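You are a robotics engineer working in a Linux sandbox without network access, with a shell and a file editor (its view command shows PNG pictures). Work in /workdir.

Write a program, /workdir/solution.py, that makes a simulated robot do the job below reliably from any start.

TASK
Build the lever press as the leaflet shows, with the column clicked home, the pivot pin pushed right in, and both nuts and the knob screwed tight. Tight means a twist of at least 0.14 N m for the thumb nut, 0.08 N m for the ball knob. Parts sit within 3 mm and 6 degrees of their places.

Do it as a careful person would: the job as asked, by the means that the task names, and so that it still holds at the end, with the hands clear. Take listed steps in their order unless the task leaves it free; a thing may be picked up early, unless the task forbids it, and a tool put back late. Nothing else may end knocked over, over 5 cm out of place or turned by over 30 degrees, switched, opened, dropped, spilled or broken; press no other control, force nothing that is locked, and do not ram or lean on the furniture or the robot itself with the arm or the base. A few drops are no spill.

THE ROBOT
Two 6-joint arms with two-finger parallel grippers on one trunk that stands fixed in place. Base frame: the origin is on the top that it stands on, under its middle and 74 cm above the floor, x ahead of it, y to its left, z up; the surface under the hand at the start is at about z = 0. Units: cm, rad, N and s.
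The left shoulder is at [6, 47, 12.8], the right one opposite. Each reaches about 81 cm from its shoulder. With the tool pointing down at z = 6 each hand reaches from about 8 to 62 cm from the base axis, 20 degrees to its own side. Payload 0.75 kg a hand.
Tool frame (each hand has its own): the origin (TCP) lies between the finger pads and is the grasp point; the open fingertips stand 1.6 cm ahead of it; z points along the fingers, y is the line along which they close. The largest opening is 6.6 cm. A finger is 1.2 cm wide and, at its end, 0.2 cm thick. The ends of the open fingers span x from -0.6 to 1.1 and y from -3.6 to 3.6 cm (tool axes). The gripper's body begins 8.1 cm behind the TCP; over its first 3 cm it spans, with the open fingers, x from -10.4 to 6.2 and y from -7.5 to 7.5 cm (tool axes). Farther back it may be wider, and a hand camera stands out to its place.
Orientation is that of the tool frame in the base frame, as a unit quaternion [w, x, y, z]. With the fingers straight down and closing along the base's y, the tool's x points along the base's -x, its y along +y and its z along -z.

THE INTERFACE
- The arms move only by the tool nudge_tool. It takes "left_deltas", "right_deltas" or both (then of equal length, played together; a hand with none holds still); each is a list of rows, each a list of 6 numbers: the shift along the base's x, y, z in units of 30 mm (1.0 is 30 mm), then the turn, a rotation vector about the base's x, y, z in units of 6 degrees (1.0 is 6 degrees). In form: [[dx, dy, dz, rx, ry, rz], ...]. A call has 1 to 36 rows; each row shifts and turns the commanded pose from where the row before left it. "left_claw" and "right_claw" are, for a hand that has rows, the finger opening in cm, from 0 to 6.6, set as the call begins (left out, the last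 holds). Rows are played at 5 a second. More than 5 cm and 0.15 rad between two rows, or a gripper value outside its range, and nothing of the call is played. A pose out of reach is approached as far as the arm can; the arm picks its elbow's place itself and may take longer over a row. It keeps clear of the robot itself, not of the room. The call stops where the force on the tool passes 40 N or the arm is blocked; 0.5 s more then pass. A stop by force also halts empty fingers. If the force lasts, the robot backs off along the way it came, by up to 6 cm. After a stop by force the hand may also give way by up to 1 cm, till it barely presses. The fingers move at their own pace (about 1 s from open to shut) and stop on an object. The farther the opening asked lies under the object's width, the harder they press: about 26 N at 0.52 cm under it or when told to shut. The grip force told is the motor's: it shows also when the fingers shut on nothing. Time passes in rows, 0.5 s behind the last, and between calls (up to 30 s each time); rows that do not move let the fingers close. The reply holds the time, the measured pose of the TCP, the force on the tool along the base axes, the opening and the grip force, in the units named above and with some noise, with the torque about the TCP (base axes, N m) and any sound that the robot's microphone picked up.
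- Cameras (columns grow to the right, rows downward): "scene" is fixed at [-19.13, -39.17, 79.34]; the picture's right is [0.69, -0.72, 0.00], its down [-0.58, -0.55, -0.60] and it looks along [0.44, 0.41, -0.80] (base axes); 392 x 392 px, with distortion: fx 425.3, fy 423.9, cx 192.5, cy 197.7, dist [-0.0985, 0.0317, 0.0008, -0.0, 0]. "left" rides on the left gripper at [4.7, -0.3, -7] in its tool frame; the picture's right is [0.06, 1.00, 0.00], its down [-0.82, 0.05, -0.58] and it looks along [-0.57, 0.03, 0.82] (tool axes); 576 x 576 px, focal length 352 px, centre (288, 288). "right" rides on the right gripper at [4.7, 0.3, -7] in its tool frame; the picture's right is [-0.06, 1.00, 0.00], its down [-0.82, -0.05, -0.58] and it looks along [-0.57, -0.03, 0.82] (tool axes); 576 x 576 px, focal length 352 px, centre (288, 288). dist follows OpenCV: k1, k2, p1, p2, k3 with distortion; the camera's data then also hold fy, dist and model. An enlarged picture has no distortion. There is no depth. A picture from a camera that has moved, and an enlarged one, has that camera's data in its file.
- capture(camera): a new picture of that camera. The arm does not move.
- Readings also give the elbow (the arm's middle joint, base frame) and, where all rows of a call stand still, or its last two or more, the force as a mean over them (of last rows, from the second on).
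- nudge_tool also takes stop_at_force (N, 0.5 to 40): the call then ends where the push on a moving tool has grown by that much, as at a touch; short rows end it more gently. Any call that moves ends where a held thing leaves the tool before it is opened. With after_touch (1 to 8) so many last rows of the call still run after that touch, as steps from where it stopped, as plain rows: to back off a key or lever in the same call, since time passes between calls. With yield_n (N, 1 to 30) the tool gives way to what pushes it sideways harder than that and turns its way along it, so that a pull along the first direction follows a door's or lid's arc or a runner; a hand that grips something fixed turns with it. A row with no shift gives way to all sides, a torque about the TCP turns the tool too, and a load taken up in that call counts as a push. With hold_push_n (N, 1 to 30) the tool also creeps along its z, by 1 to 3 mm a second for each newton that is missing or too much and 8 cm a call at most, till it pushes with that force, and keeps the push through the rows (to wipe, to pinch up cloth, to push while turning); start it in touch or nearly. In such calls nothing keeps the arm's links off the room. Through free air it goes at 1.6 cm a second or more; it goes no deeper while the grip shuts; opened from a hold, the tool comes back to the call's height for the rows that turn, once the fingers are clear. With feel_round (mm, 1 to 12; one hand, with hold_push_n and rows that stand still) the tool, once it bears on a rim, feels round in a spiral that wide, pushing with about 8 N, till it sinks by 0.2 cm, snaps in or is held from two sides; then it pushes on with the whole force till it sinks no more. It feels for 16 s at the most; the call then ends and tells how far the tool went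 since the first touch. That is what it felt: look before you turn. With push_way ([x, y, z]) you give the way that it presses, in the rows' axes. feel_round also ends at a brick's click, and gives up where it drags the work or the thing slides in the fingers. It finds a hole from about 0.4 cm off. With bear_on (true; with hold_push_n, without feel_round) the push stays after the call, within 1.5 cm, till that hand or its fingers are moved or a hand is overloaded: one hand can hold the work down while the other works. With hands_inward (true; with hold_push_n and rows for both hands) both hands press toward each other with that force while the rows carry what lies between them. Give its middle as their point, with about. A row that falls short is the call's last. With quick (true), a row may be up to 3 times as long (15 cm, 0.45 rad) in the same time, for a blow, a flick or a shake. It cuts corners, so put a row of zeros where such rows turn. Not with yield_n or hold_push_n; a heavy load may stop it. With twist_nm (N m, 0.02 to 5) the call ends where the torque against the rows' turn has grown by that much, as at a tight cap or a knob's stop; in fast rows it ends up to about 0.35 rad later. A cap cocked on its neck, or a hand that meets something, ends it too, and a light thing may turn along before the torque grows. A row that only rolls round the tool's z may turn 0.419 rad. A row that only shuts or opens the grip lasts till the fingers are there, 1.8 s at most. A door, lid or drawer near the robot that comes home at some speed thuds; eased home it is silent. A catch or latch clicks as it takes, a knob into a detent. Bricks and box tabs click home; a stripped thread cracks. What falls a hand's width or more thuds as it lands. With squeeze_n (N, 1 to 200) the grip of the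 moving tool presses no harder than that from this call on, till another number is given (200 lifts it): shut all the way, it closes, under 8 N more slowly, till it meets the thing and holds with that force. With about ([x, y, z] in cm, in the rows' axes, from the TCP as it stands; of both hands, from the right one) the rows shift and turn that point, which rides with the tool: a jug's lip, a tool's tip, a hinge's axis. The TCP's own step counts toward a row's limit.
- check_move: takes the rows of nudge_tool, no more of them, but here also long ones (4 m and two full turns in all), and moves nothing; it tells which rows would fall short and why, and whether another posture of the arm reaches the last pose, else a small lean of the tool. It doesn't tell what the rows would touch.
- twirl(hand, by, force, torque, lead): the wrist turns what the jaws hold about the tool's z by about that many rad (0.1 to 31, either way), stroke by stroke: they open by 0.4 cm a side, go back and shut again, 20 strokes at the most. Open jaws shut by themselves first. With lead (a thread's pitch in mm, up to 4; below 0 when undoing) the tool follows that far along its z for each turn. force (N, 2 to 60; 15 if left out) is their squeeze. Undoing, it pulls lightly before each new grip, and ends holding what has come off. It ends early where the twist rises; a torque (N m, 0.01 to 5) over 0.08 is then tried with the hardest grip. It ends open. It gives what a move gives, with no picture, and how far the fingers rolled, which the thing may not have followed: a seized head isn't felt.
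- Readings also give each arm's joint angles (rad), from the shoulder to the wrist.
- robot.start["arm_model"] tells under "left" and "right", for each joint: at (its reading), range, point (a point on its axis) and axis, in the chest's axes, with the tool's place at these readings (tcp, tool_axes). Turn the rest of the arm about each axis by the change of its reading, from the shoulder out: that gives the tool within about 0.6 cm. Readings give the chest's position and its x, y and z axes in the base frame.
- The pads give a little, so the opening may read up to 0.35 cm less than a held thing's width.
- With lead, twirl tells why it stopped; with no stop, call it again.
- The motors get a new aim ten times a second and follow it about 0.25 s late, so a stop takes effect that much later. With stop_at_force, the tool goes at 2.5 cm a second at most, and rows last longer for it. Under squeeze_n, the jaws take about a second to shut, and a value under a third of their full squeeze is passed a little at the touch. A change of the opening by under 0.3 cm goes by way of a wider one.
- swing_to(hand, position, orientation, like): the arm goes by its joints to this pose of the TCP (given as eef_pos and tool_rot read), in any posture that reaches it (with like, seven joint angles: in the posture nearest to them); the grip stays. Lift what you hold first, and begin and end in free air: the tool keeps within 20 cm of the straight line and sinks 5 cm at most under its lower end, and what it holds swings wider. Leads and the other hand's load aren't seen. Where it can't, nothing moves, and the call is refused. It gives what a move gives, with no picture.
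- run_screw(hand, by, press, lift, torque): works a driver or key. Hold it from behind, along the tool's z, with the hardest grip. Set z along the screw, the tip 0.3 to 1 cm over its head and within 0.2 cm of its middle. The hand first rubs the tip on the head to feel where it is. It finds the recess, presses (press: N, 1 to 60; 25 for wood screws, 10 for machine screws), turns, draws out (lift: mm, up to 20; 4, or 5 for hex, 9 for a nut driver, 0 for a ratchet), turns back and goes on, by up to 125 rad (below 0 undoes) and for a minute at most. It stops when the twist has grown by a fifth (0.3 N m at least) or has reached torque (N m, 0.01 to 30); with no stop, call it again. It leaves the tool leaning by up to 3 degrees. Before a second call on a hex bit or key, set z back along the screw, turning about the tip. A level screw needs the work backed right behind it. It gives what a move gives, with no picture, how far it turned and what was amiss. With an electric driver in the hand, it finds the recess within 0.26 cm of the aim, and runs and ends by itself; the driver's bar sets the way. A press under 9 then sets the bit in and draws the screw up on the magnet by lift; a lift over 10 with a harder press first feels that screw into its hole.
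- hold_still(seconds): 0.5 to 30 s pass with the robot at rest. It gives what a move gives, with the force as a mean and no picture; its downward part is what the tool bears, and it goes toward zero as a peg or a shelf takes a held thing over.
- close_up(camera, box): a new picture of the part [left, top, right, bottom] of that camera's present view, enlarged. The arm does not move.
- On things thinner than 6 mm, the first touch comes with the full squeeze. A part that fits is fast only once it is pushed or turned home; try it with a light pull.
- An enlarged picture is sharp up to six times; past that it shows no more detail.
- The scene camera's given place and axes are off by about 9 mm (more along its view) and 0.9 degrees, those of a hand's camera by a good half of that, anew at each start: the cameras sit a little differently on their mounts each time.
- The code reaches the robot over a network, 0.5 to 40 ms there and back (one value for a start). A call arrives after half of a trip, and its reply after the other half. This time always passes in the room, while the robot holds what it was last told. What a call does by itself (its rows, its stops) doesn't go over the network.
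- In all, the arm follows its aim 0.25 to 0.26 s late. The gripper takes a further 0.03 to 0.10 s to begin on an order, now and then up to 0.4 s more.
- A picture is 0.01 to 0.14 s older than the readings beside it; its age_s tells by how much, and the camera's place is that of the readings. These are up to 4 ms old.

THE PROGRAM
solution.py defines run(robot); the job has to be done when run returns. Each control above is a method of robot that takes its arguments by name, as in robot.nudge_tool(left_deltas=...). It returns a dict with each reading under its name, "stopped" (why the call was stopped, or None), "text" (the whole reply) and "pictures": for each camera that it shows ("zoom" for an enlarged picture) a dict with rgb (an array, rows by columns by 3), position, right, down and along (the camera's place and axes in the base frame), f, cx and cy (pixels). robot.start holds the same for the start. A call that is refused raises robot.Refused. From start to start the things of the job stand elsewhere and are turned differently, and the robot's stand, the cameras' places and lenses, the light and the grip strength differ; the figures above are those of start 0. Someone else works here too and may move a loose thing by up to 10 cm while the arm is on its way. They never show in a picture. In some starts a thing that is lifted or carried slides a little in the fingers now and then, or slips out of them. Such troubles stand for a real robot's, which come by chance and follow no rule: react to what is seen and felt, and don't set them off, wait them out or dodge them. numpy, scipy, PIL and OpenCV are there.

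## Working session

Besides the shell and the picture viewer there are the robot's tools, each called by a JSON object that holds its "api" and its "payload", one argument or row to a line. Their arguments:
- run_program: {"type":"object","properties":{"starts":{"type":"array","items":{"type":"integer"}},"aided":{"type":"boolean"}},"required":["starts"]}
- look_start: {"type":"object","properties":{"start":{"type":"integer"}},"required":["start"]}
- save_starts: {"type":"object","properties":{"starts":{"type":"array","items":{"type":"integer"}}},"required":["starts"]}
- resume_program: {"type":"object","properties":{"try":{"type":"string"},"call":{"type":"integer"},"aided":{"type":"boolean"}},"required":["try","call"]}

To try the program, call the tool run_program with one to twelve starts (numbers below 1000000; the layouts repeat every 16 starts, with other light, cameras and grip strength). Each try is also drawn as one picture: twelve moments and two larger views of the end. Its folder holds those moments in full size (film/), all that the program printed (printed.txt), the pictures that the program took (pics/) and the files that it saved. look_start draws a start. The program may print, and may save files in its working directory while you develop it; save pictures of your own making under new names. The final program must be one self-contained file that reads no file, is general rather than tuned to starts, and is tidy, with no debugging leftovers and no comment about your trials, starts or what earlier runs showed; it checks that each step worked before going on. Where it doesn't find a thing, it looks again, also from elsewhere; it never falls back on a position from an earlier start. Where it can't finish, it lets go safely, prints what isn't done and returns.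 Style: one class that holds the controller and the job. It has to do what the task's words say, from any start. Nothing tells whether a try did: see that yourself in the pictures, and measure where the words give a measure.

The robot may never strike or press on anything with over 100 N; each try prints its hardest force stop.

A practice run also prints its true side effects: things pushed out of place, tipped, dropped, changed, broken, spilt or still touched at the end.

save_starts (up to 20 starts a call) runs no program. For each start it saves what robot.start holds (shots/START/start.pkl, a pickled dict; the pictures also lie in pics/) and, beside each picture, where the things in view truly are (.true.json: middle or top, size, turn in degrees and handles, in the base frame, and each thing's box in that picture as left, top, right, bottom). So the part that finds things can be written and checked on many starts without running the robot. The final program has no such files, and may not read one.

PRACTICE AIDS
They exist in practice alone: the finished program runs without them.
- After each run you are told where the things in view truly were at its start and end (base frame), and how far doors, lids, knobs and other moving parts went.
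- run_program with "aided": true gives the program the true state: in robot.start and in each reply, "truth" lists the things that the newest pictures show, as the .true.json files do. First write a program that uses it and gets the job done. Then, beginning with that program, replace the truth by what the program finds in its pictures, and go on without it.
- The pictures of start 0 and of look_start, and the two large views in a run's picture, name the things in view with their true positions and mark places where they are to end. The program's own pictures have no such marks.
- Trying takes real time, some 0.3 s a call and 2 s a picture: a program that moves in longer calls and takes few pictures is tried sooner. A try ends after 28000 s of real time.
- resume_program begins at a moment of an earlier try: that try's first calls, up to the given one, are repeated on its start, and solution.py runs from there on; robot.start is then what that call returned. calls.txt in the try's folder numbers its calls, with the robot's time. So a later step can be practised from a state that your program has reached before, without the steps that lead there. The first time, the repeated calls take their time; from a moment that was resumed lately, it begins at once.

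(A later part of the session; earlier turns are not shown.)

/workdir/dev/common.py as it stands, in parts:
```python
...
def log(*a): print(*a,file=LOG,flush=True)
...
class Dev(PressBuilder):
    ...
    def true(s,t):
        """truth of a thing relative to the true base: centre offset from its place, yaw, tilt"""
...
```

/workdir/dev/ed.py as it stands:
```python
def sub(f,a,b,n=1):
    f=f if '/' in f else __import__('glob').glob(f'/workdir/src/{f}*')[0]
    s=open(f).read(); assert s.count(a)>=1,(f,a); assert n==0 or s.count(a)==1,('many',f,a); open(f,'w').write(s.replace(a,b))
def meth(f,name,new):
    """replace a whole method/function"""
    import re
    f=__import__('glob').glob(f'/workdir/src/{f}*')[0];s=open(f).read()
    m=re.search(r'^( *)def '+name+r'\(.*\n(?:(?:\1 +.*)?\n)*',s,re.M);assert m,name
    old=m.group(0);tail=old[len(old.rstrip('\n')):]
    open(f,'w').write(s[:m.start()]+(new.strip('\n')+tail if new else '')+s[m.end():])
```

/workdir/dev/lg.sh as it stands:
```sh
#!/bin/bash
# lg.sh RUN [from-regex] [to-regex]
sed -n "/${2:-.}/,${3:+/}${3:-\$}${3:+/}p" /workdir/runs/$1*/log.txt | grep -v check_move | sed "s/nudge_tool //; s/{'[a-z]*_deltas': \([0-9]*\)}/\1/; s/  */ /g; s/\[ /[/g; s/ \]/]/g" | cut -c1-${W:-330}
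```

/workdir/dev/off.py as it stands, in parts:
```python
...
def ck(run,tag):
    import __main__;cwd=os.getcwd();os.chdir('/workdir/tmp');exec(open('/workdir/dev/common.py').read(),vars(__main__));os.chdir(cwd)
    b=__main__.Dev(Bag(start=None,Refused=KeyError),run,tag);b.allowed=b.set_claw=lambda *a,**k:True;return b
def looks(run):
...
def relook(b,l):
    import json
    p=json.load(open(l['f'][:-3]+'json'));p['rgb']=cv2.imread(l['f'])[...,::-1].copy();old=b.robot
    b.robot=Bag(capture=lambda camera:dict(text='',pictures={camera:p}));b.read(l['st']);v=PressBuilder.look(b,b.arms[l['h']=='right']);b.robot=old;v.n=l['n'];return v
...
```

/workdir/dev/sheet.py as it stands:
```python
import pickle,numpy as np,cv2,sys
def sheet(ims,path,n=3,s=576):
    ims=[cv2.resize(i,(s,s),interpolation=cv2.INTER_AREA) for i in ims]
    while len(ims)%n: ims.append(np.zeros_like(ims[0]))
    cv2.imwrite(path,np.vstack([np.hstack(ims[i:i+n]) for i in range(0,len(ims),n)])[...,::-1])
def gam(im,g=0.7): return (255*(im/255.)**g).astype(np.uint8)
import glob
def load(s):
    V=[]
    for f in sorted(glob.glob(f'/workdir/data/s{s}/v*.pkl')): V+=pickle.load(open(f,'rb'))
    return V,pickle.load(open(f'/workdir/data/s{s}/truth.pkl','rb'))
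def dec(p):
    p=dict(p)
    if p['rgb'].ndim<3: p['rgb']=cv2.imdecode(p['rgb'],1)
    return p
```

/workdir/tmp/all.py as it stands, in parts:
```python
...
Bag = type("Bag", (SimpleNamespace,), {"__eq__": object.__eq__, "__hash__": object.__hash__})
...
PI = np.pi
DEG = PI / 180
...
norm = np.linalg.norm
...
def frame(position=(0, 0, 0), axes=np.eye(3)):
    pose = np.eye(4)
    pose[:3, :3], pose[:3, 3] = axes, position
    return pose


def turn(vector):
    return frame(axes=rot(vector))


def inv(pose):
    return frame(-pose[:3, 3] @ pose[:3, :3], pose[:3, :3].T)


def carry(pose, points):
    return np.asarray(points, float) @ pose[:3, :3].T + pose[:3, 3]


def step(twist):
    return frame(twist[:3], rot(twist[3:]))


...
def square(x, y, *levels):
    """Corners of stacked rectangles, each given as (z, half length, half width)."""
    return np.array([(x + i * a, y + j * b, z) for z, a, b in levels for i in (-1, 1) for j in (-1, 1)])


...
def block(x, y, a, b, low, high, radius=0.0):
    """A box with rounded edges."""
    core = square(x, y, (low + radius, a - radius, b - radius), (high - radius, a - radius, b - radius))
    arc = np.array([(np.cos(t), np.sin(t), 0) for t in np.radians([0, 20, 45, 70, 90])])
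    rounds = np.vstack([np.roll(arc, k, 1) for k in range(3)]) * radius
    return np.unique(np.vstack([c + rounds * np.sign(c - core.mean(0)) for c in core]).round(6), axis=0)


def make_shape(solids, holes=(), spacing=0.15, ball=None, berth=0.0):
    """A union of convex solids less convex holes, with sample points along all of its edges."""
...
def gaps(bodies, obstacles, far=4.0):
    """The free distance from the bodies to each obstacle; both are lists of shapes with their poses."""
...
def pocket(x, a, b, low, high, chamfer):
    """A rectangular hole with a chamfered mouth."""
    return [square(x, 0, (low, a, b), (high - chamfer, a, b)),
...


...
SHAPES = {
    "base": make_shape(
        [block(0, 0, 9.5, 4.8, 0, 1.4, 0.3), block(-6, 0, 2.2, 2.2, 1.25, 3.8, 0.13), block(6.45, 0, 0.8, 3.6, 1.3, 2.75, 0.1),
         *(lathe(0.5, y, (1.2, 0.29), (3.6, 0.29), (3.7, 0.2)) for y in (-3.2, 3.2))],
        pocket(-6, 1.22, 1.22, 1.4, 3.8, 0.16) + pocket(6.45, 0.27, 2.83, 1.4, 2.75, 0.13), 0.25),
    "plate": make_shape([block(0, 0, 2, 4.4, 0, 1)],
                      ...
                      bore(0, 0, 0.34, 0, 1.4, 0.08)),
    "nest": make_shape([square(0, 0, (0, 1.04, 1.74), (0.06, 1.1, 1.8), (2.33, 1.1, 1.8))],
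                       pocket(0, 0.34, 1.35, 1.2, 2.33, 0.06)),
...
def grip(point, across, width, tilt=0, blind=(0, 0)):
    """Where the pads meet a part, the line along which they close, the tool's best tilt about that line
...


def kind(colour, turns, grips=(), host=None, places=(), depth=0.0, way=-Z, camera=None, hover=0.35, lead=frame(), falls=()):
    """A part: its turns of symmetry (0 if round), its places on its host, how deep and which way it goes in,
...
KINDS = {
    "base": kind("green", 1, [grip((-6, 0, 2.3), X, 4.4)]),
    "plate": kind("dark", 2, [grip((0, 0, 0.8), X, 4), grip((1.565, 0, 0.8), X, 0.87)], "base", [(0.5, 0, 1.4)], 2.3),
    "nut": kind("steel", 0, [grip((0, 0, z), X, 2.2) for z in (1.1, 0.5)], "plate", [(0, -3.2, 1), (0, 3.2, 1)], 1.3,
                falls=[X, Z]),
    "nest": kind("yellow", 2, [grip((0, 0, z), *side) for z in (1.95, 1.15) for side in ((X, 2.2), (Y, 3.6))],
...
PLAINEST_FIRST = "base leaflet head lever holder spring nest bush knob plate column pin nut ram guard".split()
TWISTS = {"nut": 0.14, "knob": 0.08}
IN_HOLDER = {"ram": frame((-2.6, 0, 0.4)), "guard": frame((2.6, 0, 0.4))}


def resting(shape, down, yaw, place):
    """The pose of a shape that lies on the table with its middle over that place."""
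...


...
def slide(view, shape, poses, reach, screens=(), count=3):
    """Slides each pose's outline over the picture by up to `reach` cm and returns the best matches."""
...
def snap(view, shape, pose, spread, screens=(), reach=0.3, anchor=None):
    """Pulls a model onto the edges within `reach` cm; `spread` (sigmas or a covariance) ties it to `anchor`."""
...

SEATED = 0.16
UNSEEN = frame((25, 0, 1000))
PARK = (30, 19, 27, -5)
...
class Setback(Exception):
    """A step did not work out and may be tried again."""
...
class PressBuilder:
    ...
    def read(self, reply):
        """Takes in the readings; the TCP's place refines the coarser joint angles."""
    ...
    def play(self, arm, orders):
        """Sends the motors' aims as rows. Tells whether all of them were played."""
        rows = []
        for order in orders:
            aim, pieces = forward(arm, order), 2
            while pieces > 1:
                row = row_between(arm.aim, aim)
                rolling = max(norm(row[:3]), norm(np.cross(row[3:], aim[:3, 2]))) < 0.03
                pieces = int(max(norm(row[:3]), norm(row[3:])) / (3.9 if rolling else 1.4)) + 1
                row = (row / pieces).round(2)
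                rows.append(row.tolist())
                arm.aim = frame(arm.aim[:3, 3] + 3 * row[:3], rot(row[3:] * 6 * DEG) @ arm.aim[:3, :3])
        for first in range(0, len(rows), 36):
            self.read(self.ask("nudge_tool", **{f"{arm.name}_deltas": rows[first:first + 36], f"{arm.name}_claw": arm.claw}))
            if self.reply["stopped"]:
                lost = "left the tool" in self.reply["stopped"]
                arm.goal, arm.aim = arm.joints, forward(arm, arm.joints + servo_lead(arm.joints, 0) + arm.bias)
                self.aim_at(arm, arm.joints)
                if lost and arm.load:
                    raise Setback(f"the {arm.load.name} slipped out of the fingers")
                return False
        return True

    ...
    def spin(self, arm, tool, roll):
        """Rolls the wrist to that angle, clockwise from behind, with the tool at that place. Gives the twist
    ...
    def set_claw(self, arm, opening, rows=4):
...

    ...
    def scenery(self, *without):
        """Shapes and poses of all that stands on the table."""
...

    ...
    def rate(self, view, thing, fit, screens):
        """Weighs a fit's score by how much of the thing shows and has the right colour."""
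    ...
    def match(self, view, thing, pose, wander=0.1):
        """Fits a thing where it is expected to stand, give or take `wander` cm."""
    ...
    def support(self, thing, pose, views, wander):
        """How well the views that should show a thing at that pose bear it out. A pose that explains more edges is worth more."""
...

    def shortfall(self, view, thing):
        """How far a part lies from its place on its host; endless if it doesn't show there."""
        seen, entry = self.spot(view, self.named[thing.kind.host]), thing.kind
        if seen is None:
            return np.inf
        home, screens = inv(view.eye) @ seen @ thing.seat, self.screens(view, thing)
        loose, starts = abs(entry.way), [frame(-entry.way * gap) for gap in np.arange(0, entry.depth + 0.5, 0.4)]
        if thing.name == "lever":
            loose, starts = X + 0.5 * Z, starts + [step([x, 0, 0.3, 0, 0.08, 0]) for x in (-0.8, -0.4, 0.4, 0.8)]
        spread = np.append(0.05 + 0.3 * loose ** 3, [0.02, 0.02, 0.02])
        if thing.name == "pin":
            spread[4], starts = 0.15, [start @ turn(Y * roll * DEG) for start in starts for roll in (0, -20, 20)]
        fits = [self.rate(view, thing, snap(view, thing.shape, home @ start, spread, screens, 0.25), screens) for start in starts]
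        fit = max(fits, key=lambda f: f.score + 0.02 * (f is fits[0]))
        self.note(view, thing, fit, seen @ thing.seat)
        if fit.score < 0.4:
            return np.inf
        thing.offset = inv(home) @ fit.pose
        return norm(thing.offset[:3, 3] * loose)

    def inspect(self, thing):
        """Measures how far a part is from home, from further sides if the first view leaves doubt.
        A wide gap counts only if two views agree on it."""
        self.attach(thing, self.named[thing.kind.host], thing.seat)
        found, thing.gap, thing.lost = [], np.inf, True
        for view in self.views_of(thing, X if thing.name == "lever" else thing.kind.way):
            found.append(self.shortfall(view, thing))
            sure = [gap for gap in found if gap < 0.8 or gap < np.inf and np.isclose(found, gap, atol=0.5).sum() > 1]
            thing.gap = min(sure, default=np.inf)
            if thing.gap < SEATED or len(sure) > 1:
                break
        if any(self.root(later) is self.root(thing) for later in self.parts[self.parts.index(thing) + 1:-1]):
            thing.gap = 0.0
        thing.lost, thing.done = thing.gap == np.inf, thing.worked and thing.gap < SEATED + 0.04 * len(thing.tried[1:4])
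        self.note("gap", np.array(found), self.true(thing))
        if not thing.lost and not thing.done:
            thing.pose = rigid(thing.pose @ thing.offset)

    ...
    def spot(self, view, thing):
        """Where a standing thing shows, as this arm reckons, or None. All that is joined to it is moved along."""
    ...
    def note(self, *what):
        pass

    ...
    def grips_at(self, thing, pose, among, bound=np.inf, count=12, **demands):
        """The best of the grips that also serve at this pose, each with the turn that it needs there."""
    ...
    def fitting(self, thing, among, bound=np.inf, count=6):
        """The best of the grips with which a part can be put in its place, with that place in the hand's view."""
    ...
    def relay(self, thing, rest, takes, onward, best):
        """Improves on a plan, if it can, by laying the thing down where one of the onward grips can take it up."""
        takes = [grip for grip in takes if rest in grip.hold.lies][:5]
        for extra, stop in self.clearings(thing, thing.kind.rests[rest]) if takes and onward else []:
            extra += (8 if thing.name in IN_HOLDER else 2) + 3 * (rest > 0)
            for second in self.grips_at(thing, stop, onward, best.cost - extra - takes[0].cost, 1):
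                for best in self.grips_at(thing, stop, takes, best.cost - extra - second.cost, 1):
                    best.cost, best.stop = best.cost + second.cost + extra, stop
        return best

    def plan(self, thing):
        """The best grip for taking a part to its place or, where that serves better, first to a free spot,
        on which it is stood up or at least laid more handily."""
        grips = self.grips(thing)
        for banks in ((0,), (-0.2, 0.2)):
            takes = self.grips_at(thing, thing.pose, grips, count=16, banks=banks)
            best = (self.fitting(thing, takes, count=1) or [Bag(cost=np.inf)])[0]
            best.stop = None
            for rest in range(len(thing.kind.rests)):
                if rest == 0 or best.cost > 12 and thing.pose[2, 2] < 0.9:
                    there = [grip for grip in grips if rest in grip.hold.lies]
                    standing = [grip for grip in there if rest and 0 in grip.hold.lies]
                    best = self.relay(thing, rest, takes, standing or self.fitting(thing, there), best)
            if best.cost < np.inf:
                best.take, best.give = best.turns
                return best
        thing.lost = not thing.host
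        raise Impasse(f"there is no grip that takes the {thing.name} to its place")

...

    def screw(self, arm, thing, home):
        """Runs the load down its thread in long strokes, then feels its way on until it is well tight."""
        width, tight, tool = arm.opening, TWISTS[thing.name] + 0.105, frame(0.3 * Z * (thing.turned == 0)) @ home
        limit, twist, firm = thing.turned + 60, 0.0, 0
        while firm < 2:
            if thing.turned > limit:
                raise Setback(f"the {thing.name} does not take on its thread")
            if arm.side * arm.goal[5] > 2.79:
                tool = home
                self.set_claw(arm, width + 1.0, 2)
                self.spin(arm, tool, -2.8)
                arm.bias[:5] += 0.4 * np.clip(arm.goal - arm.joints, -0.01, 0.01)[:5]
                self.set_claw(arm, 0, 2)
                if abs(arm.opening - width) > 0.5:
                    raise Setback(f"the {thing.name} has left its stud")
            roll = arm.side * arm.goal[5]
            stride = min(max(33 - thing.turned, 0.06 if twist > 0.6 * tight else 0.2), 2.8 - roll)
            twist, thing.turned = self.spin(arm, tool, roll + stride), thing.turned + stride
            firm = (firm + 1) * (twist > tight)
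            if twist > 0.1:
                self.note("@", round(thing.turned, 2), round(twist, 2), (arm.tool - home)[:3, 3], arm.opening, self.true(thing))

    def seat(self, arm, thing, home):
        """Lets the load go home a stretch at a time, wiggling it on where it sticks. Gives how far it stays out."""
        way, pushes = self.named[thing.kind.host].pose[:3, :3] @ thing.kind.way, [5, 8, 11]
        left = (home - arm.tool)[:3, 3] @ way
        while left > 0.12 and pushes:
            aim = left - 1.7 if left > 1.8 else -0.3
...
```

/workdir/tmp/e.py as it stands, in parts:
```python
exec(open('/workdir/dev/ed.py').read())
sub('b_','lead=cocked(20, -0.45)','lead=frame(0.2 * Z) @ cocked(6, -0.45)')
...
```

View /workdir/tmp/a.png

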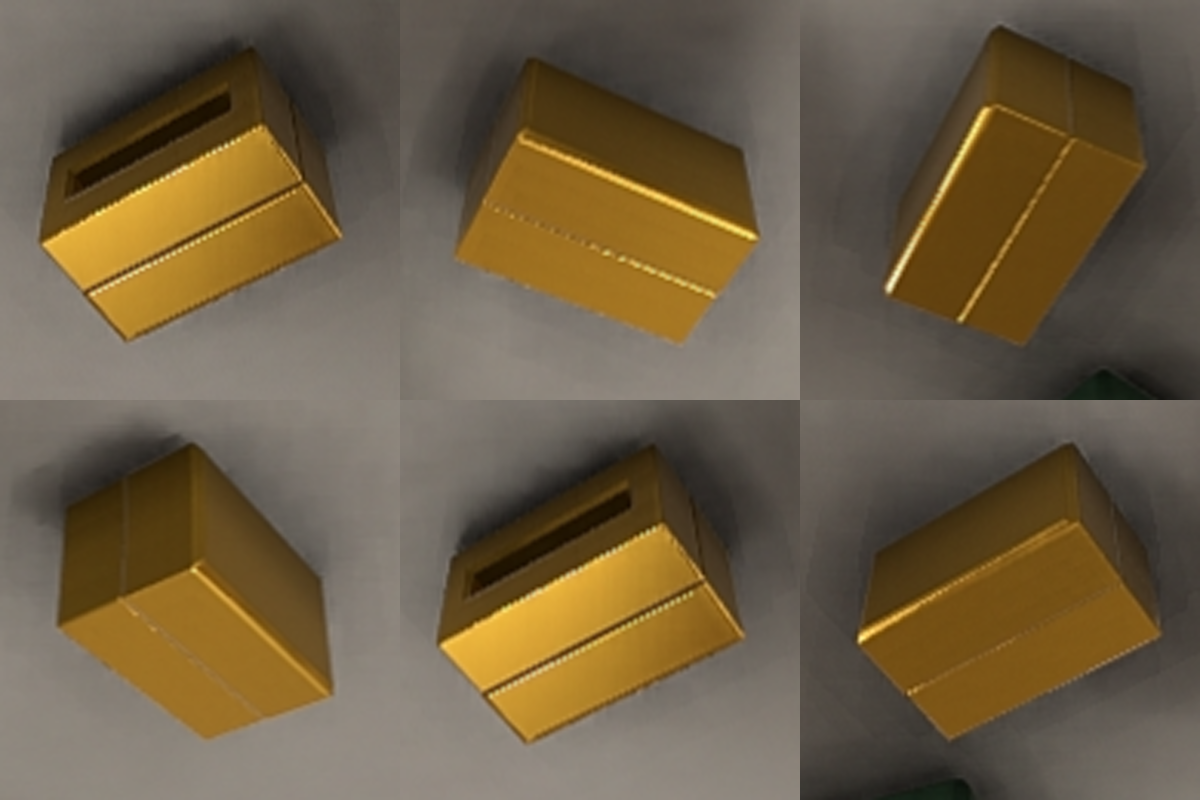

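```bash
cd /workdir && cat > tmp/n2.py <<'EOF'
exec(open('/workdir/dev/off.py').read())
import re
pk=pocket(0, 0.34, 1.35, 1.2, 2.33, 0.06)
M={'old':SHAPES['nest'],'seam':make_shape([block(0,0,1.1,1.8,0,1.17),block(0,0,1.1,1.8,1.23,2.33),block(0,0,1.0,1.7,1,1.2)],pk),
'one':make_shape([square(0, 0, (0, 1.04, 1.74), (0.06, 1.1, 1.8), (1.16, 1.1, 1.8)),square(0,0,(1.16,1.06,1.76),(2.33,1.1,1.8))],pk),
'seam2':make_shape([square(0, 0, (0, 1.04, 1.74), (0.06, 1.1, 1.8), (1.17, 1.1, 1.8)),block(0,0,1.1,1.8,1.23,2.33)],pk)}
for d in sorted(glob.glob('runs/062_*')):
    run=os.path.basename(d);b=ck(run,'survey');_,L=looks(run);t=b.named['nest']
    ns=[int(x) for x in re.findall(r'fit#(\d+) nest  ',open(d+'/log.txt').read())]
    V=[relook(b,l) for l in L if l['n'] in ns[:2]];S=[relook(b,l) for l in L[:22]];o=[]
    for k,t.shape in M.items():
        fs=[b.match(v,t,t.pose,.3) for v in V];P=V[1].eye@fs[1].pose
        if k=='old': P0=P
        o.append(f"{k} sv {b.support(t,t.pose,S,.3).score:.2f} "+' '.join('%.2f'%f.score for f in fs)+' dz %.2f'%(P-P0)[2,3])
    print(run[-2:],' | '.join(o))
EOF
python3 tmp/n2.py
```

```text
34 old sv 0.76 0.68 0.68 dz 0.00 | seam sv 0.71 0.66 0.65 dz -0.03 | one sv 0.70 0.66 0.67 dz 0.01 | seam2 sv 0.71 0.66 0.65 dz 0.01
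36 old sv 0.76 0.75 0.70 dz 0.00 | seam sv 0.69 0.75 0.72 dz -0.03 | one sv 0.69 0.72 0.69 dz 0.01 | seam2 sv 0.69 0.75 0.71 dz -0.01
39 old sv 0.75 0.69 0.70 dz 0.00 | seam sv 0.67 0.68 0.69 dz -0.03 | one sv 0.67 0.67 0.68 dz -0.00 | seam2 sv 0.68 0.68 0.69 dz -0.02
43 old sv 0.78 0.79 0.82 dz 0.00 | seam sv 0.69 0.79 0.83 dz -0.02 | one sv 0.71 0.78 0.79 dz 0.01 | seam2 sv 0.71 0.78 0.82 dz -0.01
44 old sv 0.76 0.69 0.73 dz 0.00 | seam sv 0.66 0.61 0.71 dz -0.00 | one sv 0.67 0.63 0.70 dz 0.01 | seam2 sv 0.68 0.61 0.71 dz -0.00
48 old sv 0.72 0.72 0.72 dz 0.00 | seam sv 0.69 0.75 0.71 dz -0.03 | one sv 0.68 0.73 0.70 dz 0.01 | seam2 sv 0.69 0.75 0.71 dz -0.02
49 old sv 0.77 0.66 0.72 dz 0.00 | seam sv 0.68 0.67 0.71 dz -0.02 | one sv 0.68 0.66 0.72 dz 0.01 | seam2 sv 0.68 0.67 0.70 dz -0.01
51 old sv 0.65 0.69 0.68 dz 0.00 | seam sv 0.59 0.68 0.69 dz -0.01 | one sv 0.60 0.67 0.67 dz 0.01 | seam2 sv 0.60 0.67 0.70 dz -0.01
53 old sv 0.71 0.66 0.66 dz 0.00 | seam sv 0.63 0.70 0.69 dz -0.03 | one sv 0.64 0.65 0.64 dz 0.00 | seam2 sv 0.64 0.70 0.68 dz -0.02
54 old sv 0.64 0.70 0.75 dz 0.00 | seam sv 0.62 0.70 0.75 dz -0.02 | one sv 0.60 0.70 0.74 dz 0.01 | seam2 sv 0.61 0.70 0.75 dz -0.01
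56 old sv 0.78 0.77 0.75 dz 0.00 | seam sv 0.71 0.74 0.75 dz -0.02 | one sv 0.72 0.74 0.73 dz 0.01 | seam2 sv 0.72 0.74 0.75 dz -0.01
57 old sv 0.70 0.69 0.67 dz 0.00 | seam sv 0.66 0.70 0.71 dz -0.03 | one sv 0.66 0.67 0.65 dz 0.01 | seam2 sv 0.66 0.70 0.71 dz -0.01
```

```bash
cd /workdir && python3 - <<'EOF'
import glob,re,numpy as np
from collections import defaultdict
G=defaultdict(list);T=defaultdict(list)
for d in sorted(glob.glob('runs/059_*')+glob.glob('runs/062_*')):
    for s in open(d+'/log.txt').read().split('=====')[1:]:
        n=s.split()[0];n='pin' if n=='tamp' else n
        m=re.findall(r'   @ ([\d.]+) ([\d.]+)',s)
        if m and s.split('\n')[0].endswith('False'): T[n].append(f'{float(m[-1][0]):.1f}/{m[-1][1]}')
        m=re.search(r'fit#\d+ '+n+r'  ([\d.]+) len (\d+) \[([^\]]*)\][^\n]*\n   gap',s)
        if m: v=np.array(m.group(3).split(),float);G[n].append((-v[1] if n=='pin' else v[2],float(m.group(1))))
for n,v in G.items(): v=np.array(v);print(n,len(v),'gap',np.quantile(v[:,0],[0,.1,.5,.9,1]).round(2),'score',np.quantile(v[:,1],[0,.1,.5]).round(2))
for n,v in T.items(): print(n,' '.join(sorted(v)))
EOF
```

```text
plate 23 gap [-0.15 -0.14 -0.1  -0.05  0.01] score [0.67 0.68 0.73]
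nut 48 gap [0.   0.02 0.06 0.1  0.14] score [0.59 0.63 0.68]
nest 22 gap [-0.04 -0.03  0.02  0.06  0.07] score [0.67 0.72 0.76]
guard 23 gap [-0.13 -0.11 -0.03  0.09  0.27] score [0.71 0.77 0.81]
column 22 gap [0.02 0.05 0.09 0.14 0.15] score [0.66 0.69 0.73]
head 22 gap [-0.16 -0.14 -0.06  0.04  0.07] score [0.64 0.68 0.76]
bush 22 gap [-0.17 -0.15 -0.08 -0.02  0.02] score [0.6  0.61 0.67]
spring 21 gap [-0.16 -0.13 -0.07  0.    0.12] score [0.62 0.63 0.69]
ram 21 gap [-0.05 -0.05 -0.03  0.    0.01] score [0.68 0.75 0.79]
lever 21 gap [-0.1  -0.09 -0.07 -0.04  0.  ] score [0.64 0.69 0.75]
pin 35 gap [-0.07 -0.03 -0.01  0.13  0.49] score [0.45 0.66 0.75]
knob 30 gap [-0.61 -0.1   0.04  0.68  0.71] score [0.42 0.48 0.82]
nut 37.8/0.26 37.8/0.28 37.8/0.29 37.8/0.3 37.8/0.32 37.8/0.34 37.9/0.27 37.9/0.27 37.9/0.28 37.9/0.29 37.9/0.32 37.9/0.32 37.9/0.35 38.0/0.26 38.0/0.26 38.0/0.3 38.0/0.31 38.0/0.31 38.0/0.34 38.0/0.36 38.0/0.41 38.1/0.26 38.1/0.28 38.2/0.27 38.2/0.33 38.2/0.35 38.2/0.38 38.3/0.28 38.4/0.37 38.5/0.28 38.5/0.29 38.5/0.32 38.6/0.26 38.6/0.32 38.7/0.28 38.8/0.29 38.8/0.47 38.9/0.27 38.9/0.41 39.0/0.35 39.3/0.3 39.8/0.37 40.7/0.27 41.0/0.26 41.4/0.16
knob 37.6/0.22 37.6/0.39 37.7/0.19 37.7/0.23 37.7/0.26 37.7/0.29 37.7/0.35 37.7/0.46 37.8/0.24 37.8/0.39 37.9/0.31 37.9/0.32 37.9/0.33 38.1/0.33 38.2/0.47 38.4/0.25 39.2/0.44 39.3/0.38 39.7/0.41 41.4/0.5 42.8/0.33
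```

```bash
cd /workdir && grep -lE "@ 41.4[0-9]* 0.16|@ 41.3[5-9] 0.16" runs/059_*/log.txt runs/062_*/log.txt; grep -E "@ (40\.[5-9]|4[1-3])" runs/059_*/log.txt runs/062_*/log.txt | cut -d: -f1 | uniq -c;  f=$(grep -lE "@ 41.4[0-9]* 0.16|@ 41.3[5-9] 0.16" runs/059_*/log.txt runs/062_*/log.txt | head -1); grep -E "@|=====|SETB|gap" $f | cut -c1-130 | head -60
```

```text
runs/062_start36/log.txt
      3 runs/059_start37/log.txt
      3 runs/059_start40/log.txt
      6 runs/059_start41/log.txt
      5 runs/062_start36/log.txt
      3 runs/062_start39/log.txt
      2 runs/062_start57/log.txt
   ===== plate left 5.2 (0, 8) False False
   gap [0.14] TRUE [ 0.08 -0.07  0.  ] yaw 0 tilt 0 z [1.4, 2.4] base [19.7, 1.8] 38 0
   ===== nut left 7.6 (0, 16) [ 0.  0.  1. 29. -3. -0.] False
   ===== nut right 1.8 (0, 0) False False
   @ 37.52 0.17 [-0.1   0.09 -0.1 ] 2.14 TRUE [ 0.04 -0.01  0.  ] yaw 149 tilt 0 z [2.4, 3.8] base [19.7, 1.8] 38 0
   @ 37.58 0.17 [-0.1   0.09 -0.1 ] 2.14 TRUE [ 0.04 -0.01  0.  ] yaw 145 tilt 0 z [2.4, 3.8] base [19.7, 1.8] 38 0
   @ 37.64 0.22 [-0.1   0.09 -0.1 ] 2.14 TRUE [ 0.04 -0.01  0.  ] yaw 142 tilt 0 z [2.4, 3.8] base [19.7, 1.8] 38 0
   @ 37.7 0.25 [-0.1  0.1 -0.1] 2.14 TRUE [ 0.04 -0.01  0.  ] yaw 139 tilt 0 z [2.4, 3.8] base [19.7, 1.8] 38 0
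   @ 37.76 0.28 [-0.1  0.1 -0.1] 2.15 TRUE [ 0.04 -0.01  0.  ] yaw 136 tilt 0 z [2.4, 3.8] base [19.7, 1.8] 38 0
   gap [0.1] TRUE [ 0.04 -0.01  0.  ] yaw 136 tilt 0 z [2.4, 3.8] base [19.7, 1.8] 38 0
   ===== nut left 1.7 (0, 0) False False
   @ 40.05 0.14 [-0.02 -0.1  -0.19] 2.1 TRUE [0.02 0.07 0.  ] yaw -98 tilt 0 z [2.4, 3.8] base [19.7, 1.8] 38 0
   @ 40.25 0.21 [-0.02 -0.07 -0.19] 2.11 TRUE [0.02 0.07 0.  ] yaw -108 tilt 0 z [2.4, 3.8] base [19.7, 1.8] 38 0
   @ 40.31 0.19 [-0.01 -0.04 -0.19] 2.14 TRUE [0.02 0.07 0.  ] yaw -109 tilt 0 z [2.4, 3.8] base [19.7, 1.8] 38 0
   @ 40.37 0.16 [ 0.04 -0.02 -0.19] 2.15 TRUE [0.02 0.07 0.  ] yaw -111 tilt 0 z [2.4, 3.8] base [19.7, 1.8] 38 0
   @ 40.43 0.16 [ 0.08  0.01 -0.19] 2.14 TRUE [0.02 0.07 0.  ] yaw -111 tilt 0 z [2.4, 3.8] base [19.7, 1.8] 38 0
   @ 40.49 0.17 [ 0.13  0.04 -0.18] 2.2 TRUE [0.02 0.07 0.  ] yaw -112 tilt 0 z [2.4, 3.8] base [19.7, 1.8] 38 0
   @ 40.55 0.12 [ 0.19  0.09 -0.19] 2.21 TRUE [0.02 0.07 0.  ] yaw -112 tilt 0 z [2.4, 3.8] base [19.7, 1.8] 38 0
   @ 41.35 0.21 [ 0.82  0.01 -0.14] 1.77 TRUE [ 0.04 -0.07  0.  ] yaw -115 tilt 0 z [2.4, 3.8] base [19.5, 2.0] 38 0
   @ 41.41 0.16 [ 0.86 -0.05 -0.14] 1.75 TRUE [ 0.04 -0.07  0.  ] yaw -115 tilt 0 z [2.4, 3.8] base [19.5, 2.0] 38 0
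   SETBACK the nut slipped out of the fingers
   gap [ inf 0.03] TRUE [-0.07 -0.04  0.  ] yaw -115 tilt 0 z [2.4, 3.8] base [19.1, 2.5] 40 0
   ===== nut left 3.7 (0, 0) False True
   @ 41.61 0.3 [0.01 0.01 0.03] 2.13 TRUE [-0.07 -0.04  0.  ] yaw -116 tilt 0 z [2.4, 3.8] base [19.1, 2.5] 40 0
   @ 41.67 0.25 [0.05 0.05 0.04] 2.17 TRUE [-0.07 -0.04  0.  ] yaw -116 tilt 0 z [2.4, 3.8] base [19.1, 2.5] 40 0
   gap [0.01] TRUE [-0.07 -0.04  0.  ] yaw -116 tilt 0 z [2.4, 3.8] base [19.1, 2.5] 40 0
   ===== nest left 6.3 (0, -8) False False
   gap [0.01] TRUE [-0.07 -0.1   0.04] yaw 0 tilt 0 z [1.4, 3.7] base [19.1, 2.5] 40 0
   ===== guard right 4.6 (1, 8) False False
   gap [0.13] TRUE [-0.06 -0.01  0.  ] yaw 0 tilt 0 z [1.4, 7.4] base [19.1, 2.5] 40 0
   ===== column left 0.6 (0, 0) False False
   gap [0.12] TRUE [-0.03 -0.03 -0.02] yaw 0 tilt 0 z [1.4, 12.7] base [19.1, 2.5] 40 0
   ===== head left 4.0 (0, 0) [ 0.    0.    1.    4.75 12.   -0.  ] False
   ===== head left 1.5 (0, 0) False False
   gap [0.06] TRUE [0.05 0.05 0.  ] yaw 0 tilt 1 z [10.3, 19.3] base [19.1, 2.5] 40 0
   ===== bush right 7.0 (0, 16) False False
   gap [0.17 0.17] TRUE [-0.   -0.03 -0.05] yaw -121 tilt 1 z [10.3, 14.0] base [19.1, 2.5] 40 0
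   SETBACK the bush is not home
   ===== bush left 8.1 (0, -30) False True
   SETBACK the fingers missed the bush
   ===== bush left 8.7 (0, -30) False True
   SETBACK the fingers missed the bush
   ===== bush left 8.8 (0, -16) False True
   SETBACK the fingers missed the bush
   ===== bush left 9.5 (0, -30) False True
   SETBACK the fingers missed the bush
   ===== bush left 10.2 (0, -40) False True
   SETBACK the fingers missed the bush
   ===== bush left 10.8 (1, -30) False True
   SETBACK the fingers missed the bush
   ===== bush left 10.9 (0, -40) False True
   SETBACK the fingers missed the bush
   ===== bush left 9.9 (0, 0) False True
   SETBACK the fingers missed the bush
   ===== bush left 9.4 (0, -16) False True
   SETBACK the fingers missed the bush
```

```bash
cd /workdir && grep -E "^   @ ([0-9]|[12][0-9]|3[0-6])\." runs/059_*/log.txt runs/062_*/log.txt | cut -c6-100 | head -20; for d in runs/059_* runs/062_*; do echo -n "$(basename $d | cut -c10-):$(grep -E " w 2\.[01][0-9]* " $d/log.txt | awk '{print $NF}' | sort -n | awk '{a[NR]=$1} END{print a[int(NR/2)]}') "; done; echo; dev/lg.sh 062_start36 "@ 40.05" "@ 41.41" | grep "^ #" | cut -c1-100
```

```text
059_start33/log.txt:   @ 19.49 0.1 [-0.01  0.04  0.13] 2.09 TRUE [-0.01  0.04  0.3 ] yaw -73 ti
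059_start33/log.txt:   @ 35.6 0.12 [-0.01  0.   -0.03] 2.11 TRUE [-0.01  0.04  0.  ] yaw 74 til
059_start37/log.txt:   @ 35.34 0.12 [-0.28 -0.09  0.18] 2.19 TRUE [ 0.02 -0.    0.  ] yaw -4 ti
059_start37/log.txt:   @ 35.54 0.21 [-0.34 -0.1   0.17] 2.19 TRUE [ 0.02 -0.    0.  ] yaw -12 t
059_start37/log.txt:   @ 35.6 0.15 [-0.38 -0.1   0.18] 2.19 TRUE [ 0.02 -0.    0.  ] yaw -15 ti
059_start37/log.txt:   @ 35.66 0.13 [-0.43 -0.12  0.2 ] 2.21 TRUE [ 0.02 -0.    0.  ] yaw -15 t
059_start37/log.txt:   @ 35.86 0.16 [-0.67 -0.05  0.22] 2.06 TRUE [ 0.02 -0.    0.  ] yaw -15 t
059_start37/log.txt:   @ 35.92 0.15 [-0.78 -0.01  0.25] 2.07 TRUE [ 0.02 -0.    0.  ] yaw -16 t
059_start37/log.txt:   @ 36.18 0.5 [-0.92  0.13  0.29] 1.94 TRUE [ 0.02 -0.    0.  ] yaw -21 ti
059_start37/log.txt:   @ 36.24 0.46 [-0.92  0.17  0.29] 1.93 TRUE [ 0.02 -0.    0.  ] yaw -24 t
059_start38/log.txt:   @ 36.3 0.13 [-0.06  0.04 -0.15] 2.13 TRUE [-0.07  0.    0.  ] yaw 156 ti
059_start40/log.txt:   @ 33.2 0.1 [-0.    0.03 -0.12] 2.12 TRUE [0.02 0.   0.1 ] yaw 145 tilt 0
059_start41/log.txt:   @ 33.2 0.1 [-0.22  0.2   0.02] 2.1 TRUE [ 0.05 -0.05  0.1 ] yaw -166 til
059_start41/log.txt:   @ 34.0 0.18 [-0.12  0.22  0.02] 2.1 TRUE [0.1  0.03 0.1 ] yaw 147 tilt 0
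059_start41/log.txt:   @ 34.06 0.19 [-0.1   0.22  0.04] 2.1 TRUE [0.1  0.03 0.1 ] yaw 144 tilt 
059_start41/log.txt:   @ 34.12 0.24 [-0.1   0.21  0.04] 2.1 TRUE [0.1  0.03 0.1 ] yaw 141 tilt 
059_start41/log.txt:   @ 34.18 0.17 [-0.09  0.21  0.04] 2.1 TRUE [0.1  0.03 0.1 ] yaw 137 tilt 
059_start41/log.txt:   @ 34.24 0.22 [-0.08  0.21  0.04] 2.1 TRUE [0.1  0.03 0.1 ] yaw 134 tilt 
059_start41/log.txt:   @ 34.3 0.2 [-0.07  0.2   0.04] 2.1 TRUE [0.1  0.03 0.1 ] yaw 130 tilt 0 
059_start41/log.txt:   @ 34.36 0.12 [-0.06  0.21  0.04] 2.1 TRUE [0.1  0.03 0.1 ] yaw 126 tilt 
32:33 33:27 35:28 37:26 38:28 40:33 41:33 42:33 45:33 46:33 47:25 34:33 36:21 39:31 43:20 44:33 48:33 49:26 51:33 53:27 54:33 56:30 57:24 
 #385 l t=535 3 [18.81 5.82 4.39] F [0. -0.5 -1.2] w 2.11 21 
 #386 l t=536 3 [18.83 5.84 4.39] F [-0.4 3. -1.6] w 2.14 21 
 #387 l t=537 3 [18.87 5.86 4.39] F [0.5 -2.9 -1.2] w 2.15 21 
 #388 l t=538 3 [18.91 5.89 4.39] F [0.6 -2.7 -0.6] w 2.14 21 
 #389 l t=540 3 [18.96 5.93 4.4] F [1.3 -0.4 0.2] w 2.2 21 
 #390 l t=541 3 [19.02 5.97 4.39] F [1.5 -1. 0.6] w 2.21 21 
 #391 l t=542 3 [19.27 6.03 4.4] F [0.8 3.1 -3.8] w 2.08 21 
 #392 l t=543 3 [19.45 5.99 4.4] F [4. -0.8 -2.1] w 2.03 21 
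 #393 l t=544 3 [19.55 5.96 4.42] F [1.9 4.3 -6.5] w 1.93 22 
 #394 l t=545 3 [19.65 5.9 4.43] F [4.7 -2. 0.4] w 1.77 21 
 #395 l t=546 3 [19.69 5.85 4.43] F [6.5 -5.3 -1.6] w 1.75 21 
```

```bash
cd /workdir && grep -B6 -A22 "@ 33.2 0.1" runs/059_start41/log.txt | sed "s/nudge_tool //; s/  */ /g" | cut -c1-120; grep -B30 "@ 33.2 0.1" runs/059_start41/log.txt | grep "===="; grep -E "=====" runs/059_start41/log.txt | head -5
```

```text
 #317 l t=450 {'left_deltas': 19} [19.82 -1.98 3.82] F [-1.8 7.1 1.7] w 2.12 33 
 #318 l t=451 {'left_deltas': 2} [19.63 -2.07 3.84] F [-1.7 0.9 2.2] w 3.19 0 
 #319 l t=456 {'left_deltas': 19} [19.82 -1.96 3.82] F [-0.6 1.3 3.1] w 3.21 0 
 #320 l t=457 {'left_deltas': 2} [19.77 -1.97 3.82] F [-1.8 4.4 0. ] w 2.12 33 
 #321 l t=459 {'left_deltas': 9} [19.67 -1.81 3.83] F [-1.2 -2.8 6.1] w 2.1 33 
 #322 l t=460 {'left_deltas': 3} [19.68 -1.79 3.83] F [ 0.6 -5.1 5.3] w 2.1 33 
 @ 33.2 0.1 [-0.22 0.2 0.02] 2.1 TRUE [ 0.05 -0.05 0.1 ] yaw -166 tilt 0 z [2.5, 3.9] base [20.3, -5.6] 30 0
 #323 l t=461 {'left_deltas': 3} [19.7 -1.78 3.84] F [-1.7 3.1 4.9] w 2.1 34 
 #324 l t=462 {'left_deltas': 3} [19.72 -1.76 3.83] F [-1.5 5.3 4.8] w 2.1 33 
 #325 l t=463 {'left_deltas': 3} [19.74 -1.75 3.83] F [ 3. -10.3 10.7] w 2.1 32 
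 #326 l t=465 {'left_deltas': 3} [19.77 -1.75 3.83] F [ 0.9 -5.7 8.6] w 2.1 33 
 @ 34.0 0.18 [-0.12 0.22 0.02] 2.1 TRUE [0.1 0.03 0.1 ] yaw 147 tilt 0 z [2.5, 3.9] base [20.3, -5.7] 30 0
 #327 l t=466 {'left_deltas': 3} [19.79 -1.76 3.85] F [ 0.7 -7.1 9. ] w 2.1 32 
 @ 34.06 0.19 [-0.1 0.22 0.04] 2.1 TRUE [0.1 0.03 0.1 ] yaw 144 tilt 0 z [2.5, 3.9] base [20.3, -5.7] 30 0
 #328 l t=467 {'left_deltas': 3} [19.79 -1.76 3.85] F [ 1. -6.7 9.4] w 2.1 33 
 @ 34.12 0.24 [-0.1 0.21 0.04] 2.1 TRUE [0.1 0.03 0.1 ] yaw 141 tilt 0 z [2.5, 3.9] base [20.3, -5.7] 30 0
 #329 l t=468 {'left_deltas': 3} [19.8 -1.76 3.85] F [ 1.4 -6.4 9.3] w 2.1 33 
 @ 34.18 0.17 [-0.09 0.21 0.04] 2.1 TRUE [0.1 0.03 0.1 ] yaw 137 tilt 0 z [2.5, 3.9] base [20.3, -5.7] 30 0
 #330 l t=469 {'left_deltas': 3} [19.81 -1.76 3.85] F [ 0.3 -4.1 7.4] w 2.1 33 
 @ 34.24 0.22 [-0.08 0.21 0.04] 2.1 TRUE [0.1 0.03 0.1 ] yaw 134 tilt 0 z [2.5, 3.9] base [20.3, -5.7] 30 0
 #331 l t=470 {'left_deltas': 3} [19.82 -1.77 3.85] F [-4.9 13. 2.7] w 2.1 33 
 @ 34.3 0.2 [-0.07 0.2 0.04] 2.1 TRUE [0.1 0.03 0.1 ] yaw 130 tilt 0 z [2.5, 3.9] base [20.3, -5.7] 30 0
 #332 l t=471 {'left_deltas': 3} [19.83 -1.77 3.85] F [-5.3 14.3 2.7] w 2.1 33 
 @ 34.36 0.12 [-0.06 0.21 0.04] 2.1 TRUE [0.1 0.03 0.1 ] yaw 126 tilt 0 z [2.5, 3.9] base [20.3, -5.7] 30 0
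 #333 l t=472 {'left_deltas': 3} [19.85 -1.8 3.83] F [-2.4 6.6 3.9] w 2.1 33 
 #334 l t=474 {'left_deltas': 3} [19.88 -1.82 3.82] F [ 0.1 -1.5 5.1] w 2.1 33 
 #335 l t=475 {'left_deltas': 3} [19.89 -1.84 3.82] F [-1.5 4.4 3.8] w 2.1 33 
 #336 l t=476 {'left_deltas': 3} [19.91 -1.85 3.82] F [-0.6 3.3 2. ] w 2.1 32 
 #337 l t=477 {'left_deltas': 3} [19.92 -1.87 3.82] F [-3.4 12.5 -0.2] w 2.1 33 
   ===== plate left 3.4 (0, 0) False False
   ===== nut left 5.4 (0, 8) [ 0.  0.  1. 11.  6. -0.] False
   ===== nut right 2.7 (0, 0) False False
   ===== nut left 5.0 (0, 0) False False
   ===== nest left 3.7 (0, -8) False False
```

```bash
cd /workdir && python3 - <<'EOF'
exec(open('/workdir/dev/ed.py').read())
sub('b_','''make_shape([square(0, 0, (0, 1.04, 1.74), (0.06, 1.1, 1.8), (2.33, 1.1, 1.8))],''','''make_shape([square(0, 0, (0, 1.04, 1.74), (0.06, 1.1, 1.8), (1.17, 1.1, 1.8)), block(0, 0, 1.1, 1.8, 1.23, 2.33)],''')
sub('b_','''TWISTS = {"nut": 0.14, "knob": 0.08}
''','''TWISTS = {"nut": 0.14, "knob": 0.08}
THREAD = 12 * PI
# The gap that a seated part may seem to leave. It is wider where a click or the twist already tells that it is home.
SEATED = dict.fromkeys(KINDS, 0.16) | {"nut": 0.25, "column": 0.25, "knob": 0.8}
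''')
sub('e_','SEATED = 0.16\n','')
meth('h_','screw','''
    def screw(self, arm, thing, home):
        """Runs the load down its thread in long strokes, then feels its way on until it is well tight,
        or tight and the pads begin to slip round it."""
        width, tight, tool = arm.opening, TWISTS[thing.name] + 0.105, frame(0.3 * Z * (thing.turned == 0)) @ home
        limit, twist, firm, peak = thing.turned + 60, 0.0, 0, Bag(twist=0.0)
        while firm < 2:
            if thing.turned > limit:
                raise Setback(f"the {thing.name} does not take on its thread")
            if arm.side * arm.goal[5] > 2.79:
                tool, peak = home, Bag(twist=0.0)
                self.set_claw(arm, width + 1.0, 2)
                self.spin(arm, tool, -2.8)
                arm.bias[:5] += 0.4 * np.clip(arm.goal - arm.joints, -0.01, 0.01)[:5]
                self.set_claw(arm, 0, 2)
                if abs(arm.opening - width) > 0.5:
                    raise Setback(f"the {thing.name} has left its stud")
            roll = arm.side * arm.goal[5]
            stride = min(max(THREAD - 2 - thing.turned, 0.06 if peak.twist > 0.6 * tight else 0.2), 2.8 - roll)
            twist, thing.turned = self.spin(arm, tool, roll + stride), thing.turned + stride
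            if twist > 0.1:
                self.note("@", round(thing.turned, 2), round(twist, 2), (arm.tool - home)[:3, 3], arm.opening, self.true(thing))
            if thing.turned > THREAD - 0.6:
                firm, peak = (firm + 1) * (twist > tight), max(peak, Bag(twist=twist, tool=arm.tool), key=lambda p: p.twist)
                if peak.twist > tight - 0.06 and norm((arm.tool - peak.tool)[:2, 3]) > 0.2:
                    break
''')
sub('h_','''        limit, twist, firm, peak = thing.turned + 60, 0.0, 0, Bag(twist=0.0)''','''        limit, firm, peak = thing.turned + 60, 0, Bag(twist=0.0)''')
meth('f_','shortfall','''
    def shortfall(self, view, thing):
        """How far a part stays short of its place on its host; endless if it doesn't show there."""
        seen, entry = self.spot(view, self.named[thing.kind.host]), thing.kind
        if seen is None:
            return np.inf
        home, screens = inv(view.eye) @ seen @ thing.seat, self.screens(view, thing)
        spread = np.append(0.05 + 0.3 * abs(entry.way), [0.02, 0.02, 0.02])
        starts = [home @ frame(-entry.way * gap) for gap in np.arange(0, entry.depth + 0.5, 0.4)]
        if thing.name == "lever":
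            spread[:3], starts = (0.35, 0.05, 0.09), starts + [home @ step([x, 0, 0.3, 0, 0.08, 0]) for x in (-0.8, -0.4, 0.4, 0.8)]
        elif thing.name == "pin":
            spread[4], starts = 0.15, [start @ turn(Y * roll * DEG) for start in starts for roll in (0, -20, 20)]
        elif thing.name == "knob":
            spread[:3], starts = 0.3, starts + slide(view, thing.shape, [home], 1.0, screens)
        fits = [self.rate(view, thing, snap(view, thing.shape, start, spread, screens, 0.25), screens) for start in starts]
        fit = max(fits, key=lambda f: f.score + 0.02 * (f is fits[0]))
        self.note(view, thing, fit, seen @ thing.seat)
        if fit.score < 0.4:
            return np.inf
        thing.offset = inv(home) @ fit.pose
        return np.hypot(min(thing.offset[:3, 3] @ entry.way, 0), thing.offset[0, 3] * (thing.name == "lever"))
''')
sub('f_','if thing.gap < SEATED or len(sure) > 1:','if thing.gap < SEATED[thing.name] or len(sure) > 1:')
sub('f_','''        thing.lost, thing.done = thing.gap == np.inf, thing.worked and thing.gap < SEATED + 0.04 * len(thing.tried[1:4])''','''        thing.lost = thing.gap == np.inf
        thing.done = thing.worked and thing.gap < SEATED[thing.name] + 0.04 * len(thing.tried[1:4])''')
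sub('g_','''        takes = [grip for grip in takes if rest in grip.hold.lies][:5]
''','')
sub('g_','''                    standing = [grip for grip in there if rest and 0 in grip.hold.lies]
                    best = self.relay(thing, rest, takes, standing or self.fitting(thing, there), best)''','''                    righting = [grip for grip in there if min(grip.hold.lies) < rest]
                    takes = self.grips_at(thing, thing.pose, there, best.cost, 5, banks=banks)
                    best = self.relay(thing, rest, takes, righting or self.fitting(thing, there), best)''')
EOF
cat > dev/dp.py <<'EOF'
# offline: can a dropped part be planned back to its place?  dp.py seed count [names]
exec(open('/workdir/dev/off.py').read())
rng=np.random.default_rng(int(sys.argv[1]));names=sys.argv[3:] or 'plate nut nest guard column head bush spring ram lever pin knob'.split()
ORDER='survey plate nut nest guard column head bush spring ram lever pin knob'.split()
RUNS=[os.path.basename(os.path.dirname(f)) for f in sorted(glob.glob('/workdir/runs/062_*/ck_knob.pkl')+glob.glob('/workdir/runs/059_*/ck_pin.pkl'))]
def case(name,seed):
    rng=np.random.default_rng(seed);run=RUNS[rng.integers(len(RUNS))];b=ck(run,ORDER[ORDER.index(name)-1])
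    if name=='plate': b.named['base'].pose=ck(run,'plate').named['base'].pose
    t=next(p for p in b.parts if p.name==name and not p.done) if name!='knob' else b.named['knob'];B=b.named['base']
    a=t.pose[:3,3] if t.pose[2,3]<5 else B.pose[:3,3];t.host=None;t.done=False;t.tried=[];k=rng.integers(len(t.kind.rests))
    while True:
        p=a+(B.pose[:3,3]-a)*rng.uniform()+rng.normal(0,4,3);P=resting(t.shape,t.kind.rests[k],rng.uniform(0,7),p);q=carry(inv(B.pose),p);on=abs(q[0])<9.5 and abs(q[1])<4.8
        P=frame(Z*1.42*on)@P;g=gaps([(t.shape,P)],b.scenery(t)).min()
        if g>0: break
    t.pose=P;return b,t,f'{name} seed {seed} {run} rest {k} at {p[:2].round()} on {on} room {g:.1f}'
if __name__=='__main__' and int(sys.argv[2]):
  for name in names:
    res=[];t0=time.time()
    for i in range(int(sys.argv[2])):
        b,t,txt=case(name,int(sys.argv[1])*1000+i*20+ORDER.index(name));ch=[]
        try:
            for hop in range(6):
                p=b.plan(t);ch.append((p.arm.name[0],p.hold.rank,p.hold.tilt,round(p.cost)))
                if p.stop is None: break
                t.pose=p.stop
            res.append(hop)
            if hop==5: print('  LOOP',txt,ch)
        except Setback: res.append('X');print('  FAIL',txt,ch)
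    print(name,*res,round(time.time()-t0),'s',flush=True)
EOF
python3 build.py full; (timeout 550 python3 dev/dp.py 1 16 plate nut nest guard column head > tmp/o1 2>&1 &  timeout 550 python3 dev/dp.py 1 16 bush spring ram lever pin knob > tmp/o2 2>&1; wait); cat tmp/o1 tmp/o2 | cut -c1-220
```

```text
  FAIL plate seed 1081 062_start39 rest 0 at [21. -5.] on True room 0.0 []
  FAIL plate seed 1221 059_start42 rest 0 at [29.  5.] on False room 0.5 []
  FAIL plate seed 1241 062_start51 rest 0 at [28.  5.] on False room 0.1 []
plate 0 0 0 0 X 0 0 0 0 0 0 X X 0 0 0 6 s
  LOOP nut seed 1122 062_start51 rest 2 at [13.  4.] on False room 1.9 [('l', 1, 160, 21), ('l', 1, 140, 20), ('l', 1, 140, 20), ('l', 1, 140, 20), ('l', 1, 140, 20), ('l', 1, 140, 20)]
  LOOP nut seed 1182 059_start47 rest 2 at [39. 34.] on False room 1.6 [('l', 1, -150, 20), ('r', 1, 140, 19), ('r', 1, 140, 19), ('r', 1, 140, 19), ('r', 1, 140, 19), ('r', 1, 140, 19)]
  LOOP nut seed 1262 062_start51 rest 2 at [13. 15.] on False room 2.5 [('l', 1, 140, 20), ('l', 1, 140, 20), ('l', 1, 140, 20), ('l', 1, 140, 20), ('l', 1, 140, 20), ('l', 1, 140, 20)]
  LOOP nut seed 1282 059_start45 rest 2 at [23. 19.] on False room 4.0 [('l', 1, 140, 20), ('l', 1, 140, 19), ('l', 1, 140, 19), ('l', 1, 140, 19), ('l', 1, 140, 19), ('l', 1, 140, 19)]
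nut 1 0 2 2 2 1 5 0 2 5 0 0 1 5 5 2 206 s
nest 0 1 0 2 2 0 2 2 2 0 0 0 0 1 2 2 29 s
guard 0 0 0 0 2 0 0 2 2 2 2 0 1 2 0 0 23 s
column 0 1 1 1 1 1 1 0 1 2 1 1 1 0 0 1 10 s
  LOOP head seed 1246 062_start53 rest 3 at [34.  9.] on False room 3.3 [('l', 2, 100, 18), ('l', 0, -90, 17), ('l', 0, -8, 6), ('l', 0, -8, 6), ('l', 0, -8, 6), ('l', 0, -8, 6)]
head 1 0 1 1 1 2 1 2 1 2 0 1 5 1 1 1 15 s
bush 0 0 1 2 2 2 3 1 2 3 0 1 0 1 0 1 336 s
  FAIL spring seed 1148 059_start33 rest 1 at [ 20. -12.] on False room 0.5 []
spring 0 2 1 2 2 0 1 X 0 0 0 0 0 2 0 2 105 s
ram 0 1 0 2 0 0 0 2 0 1 0 0 1 0 0 0 47 s
  FAIL lever seed 1090 059_start41 rest 2 at [ 24. -16.] on False room 3.9 []
  FAIL lever seed 1150 062_start56 rest 1 at [ 25. -14.] on False room 3.3 []
  FAIL lever seed 1250 062_start39 rest 2 at [ 25. -12.] on False room 3.9 []
lever 1 0 1 1 X 1 0 X 0 0 0 1 X 0 0 0 12 s
```

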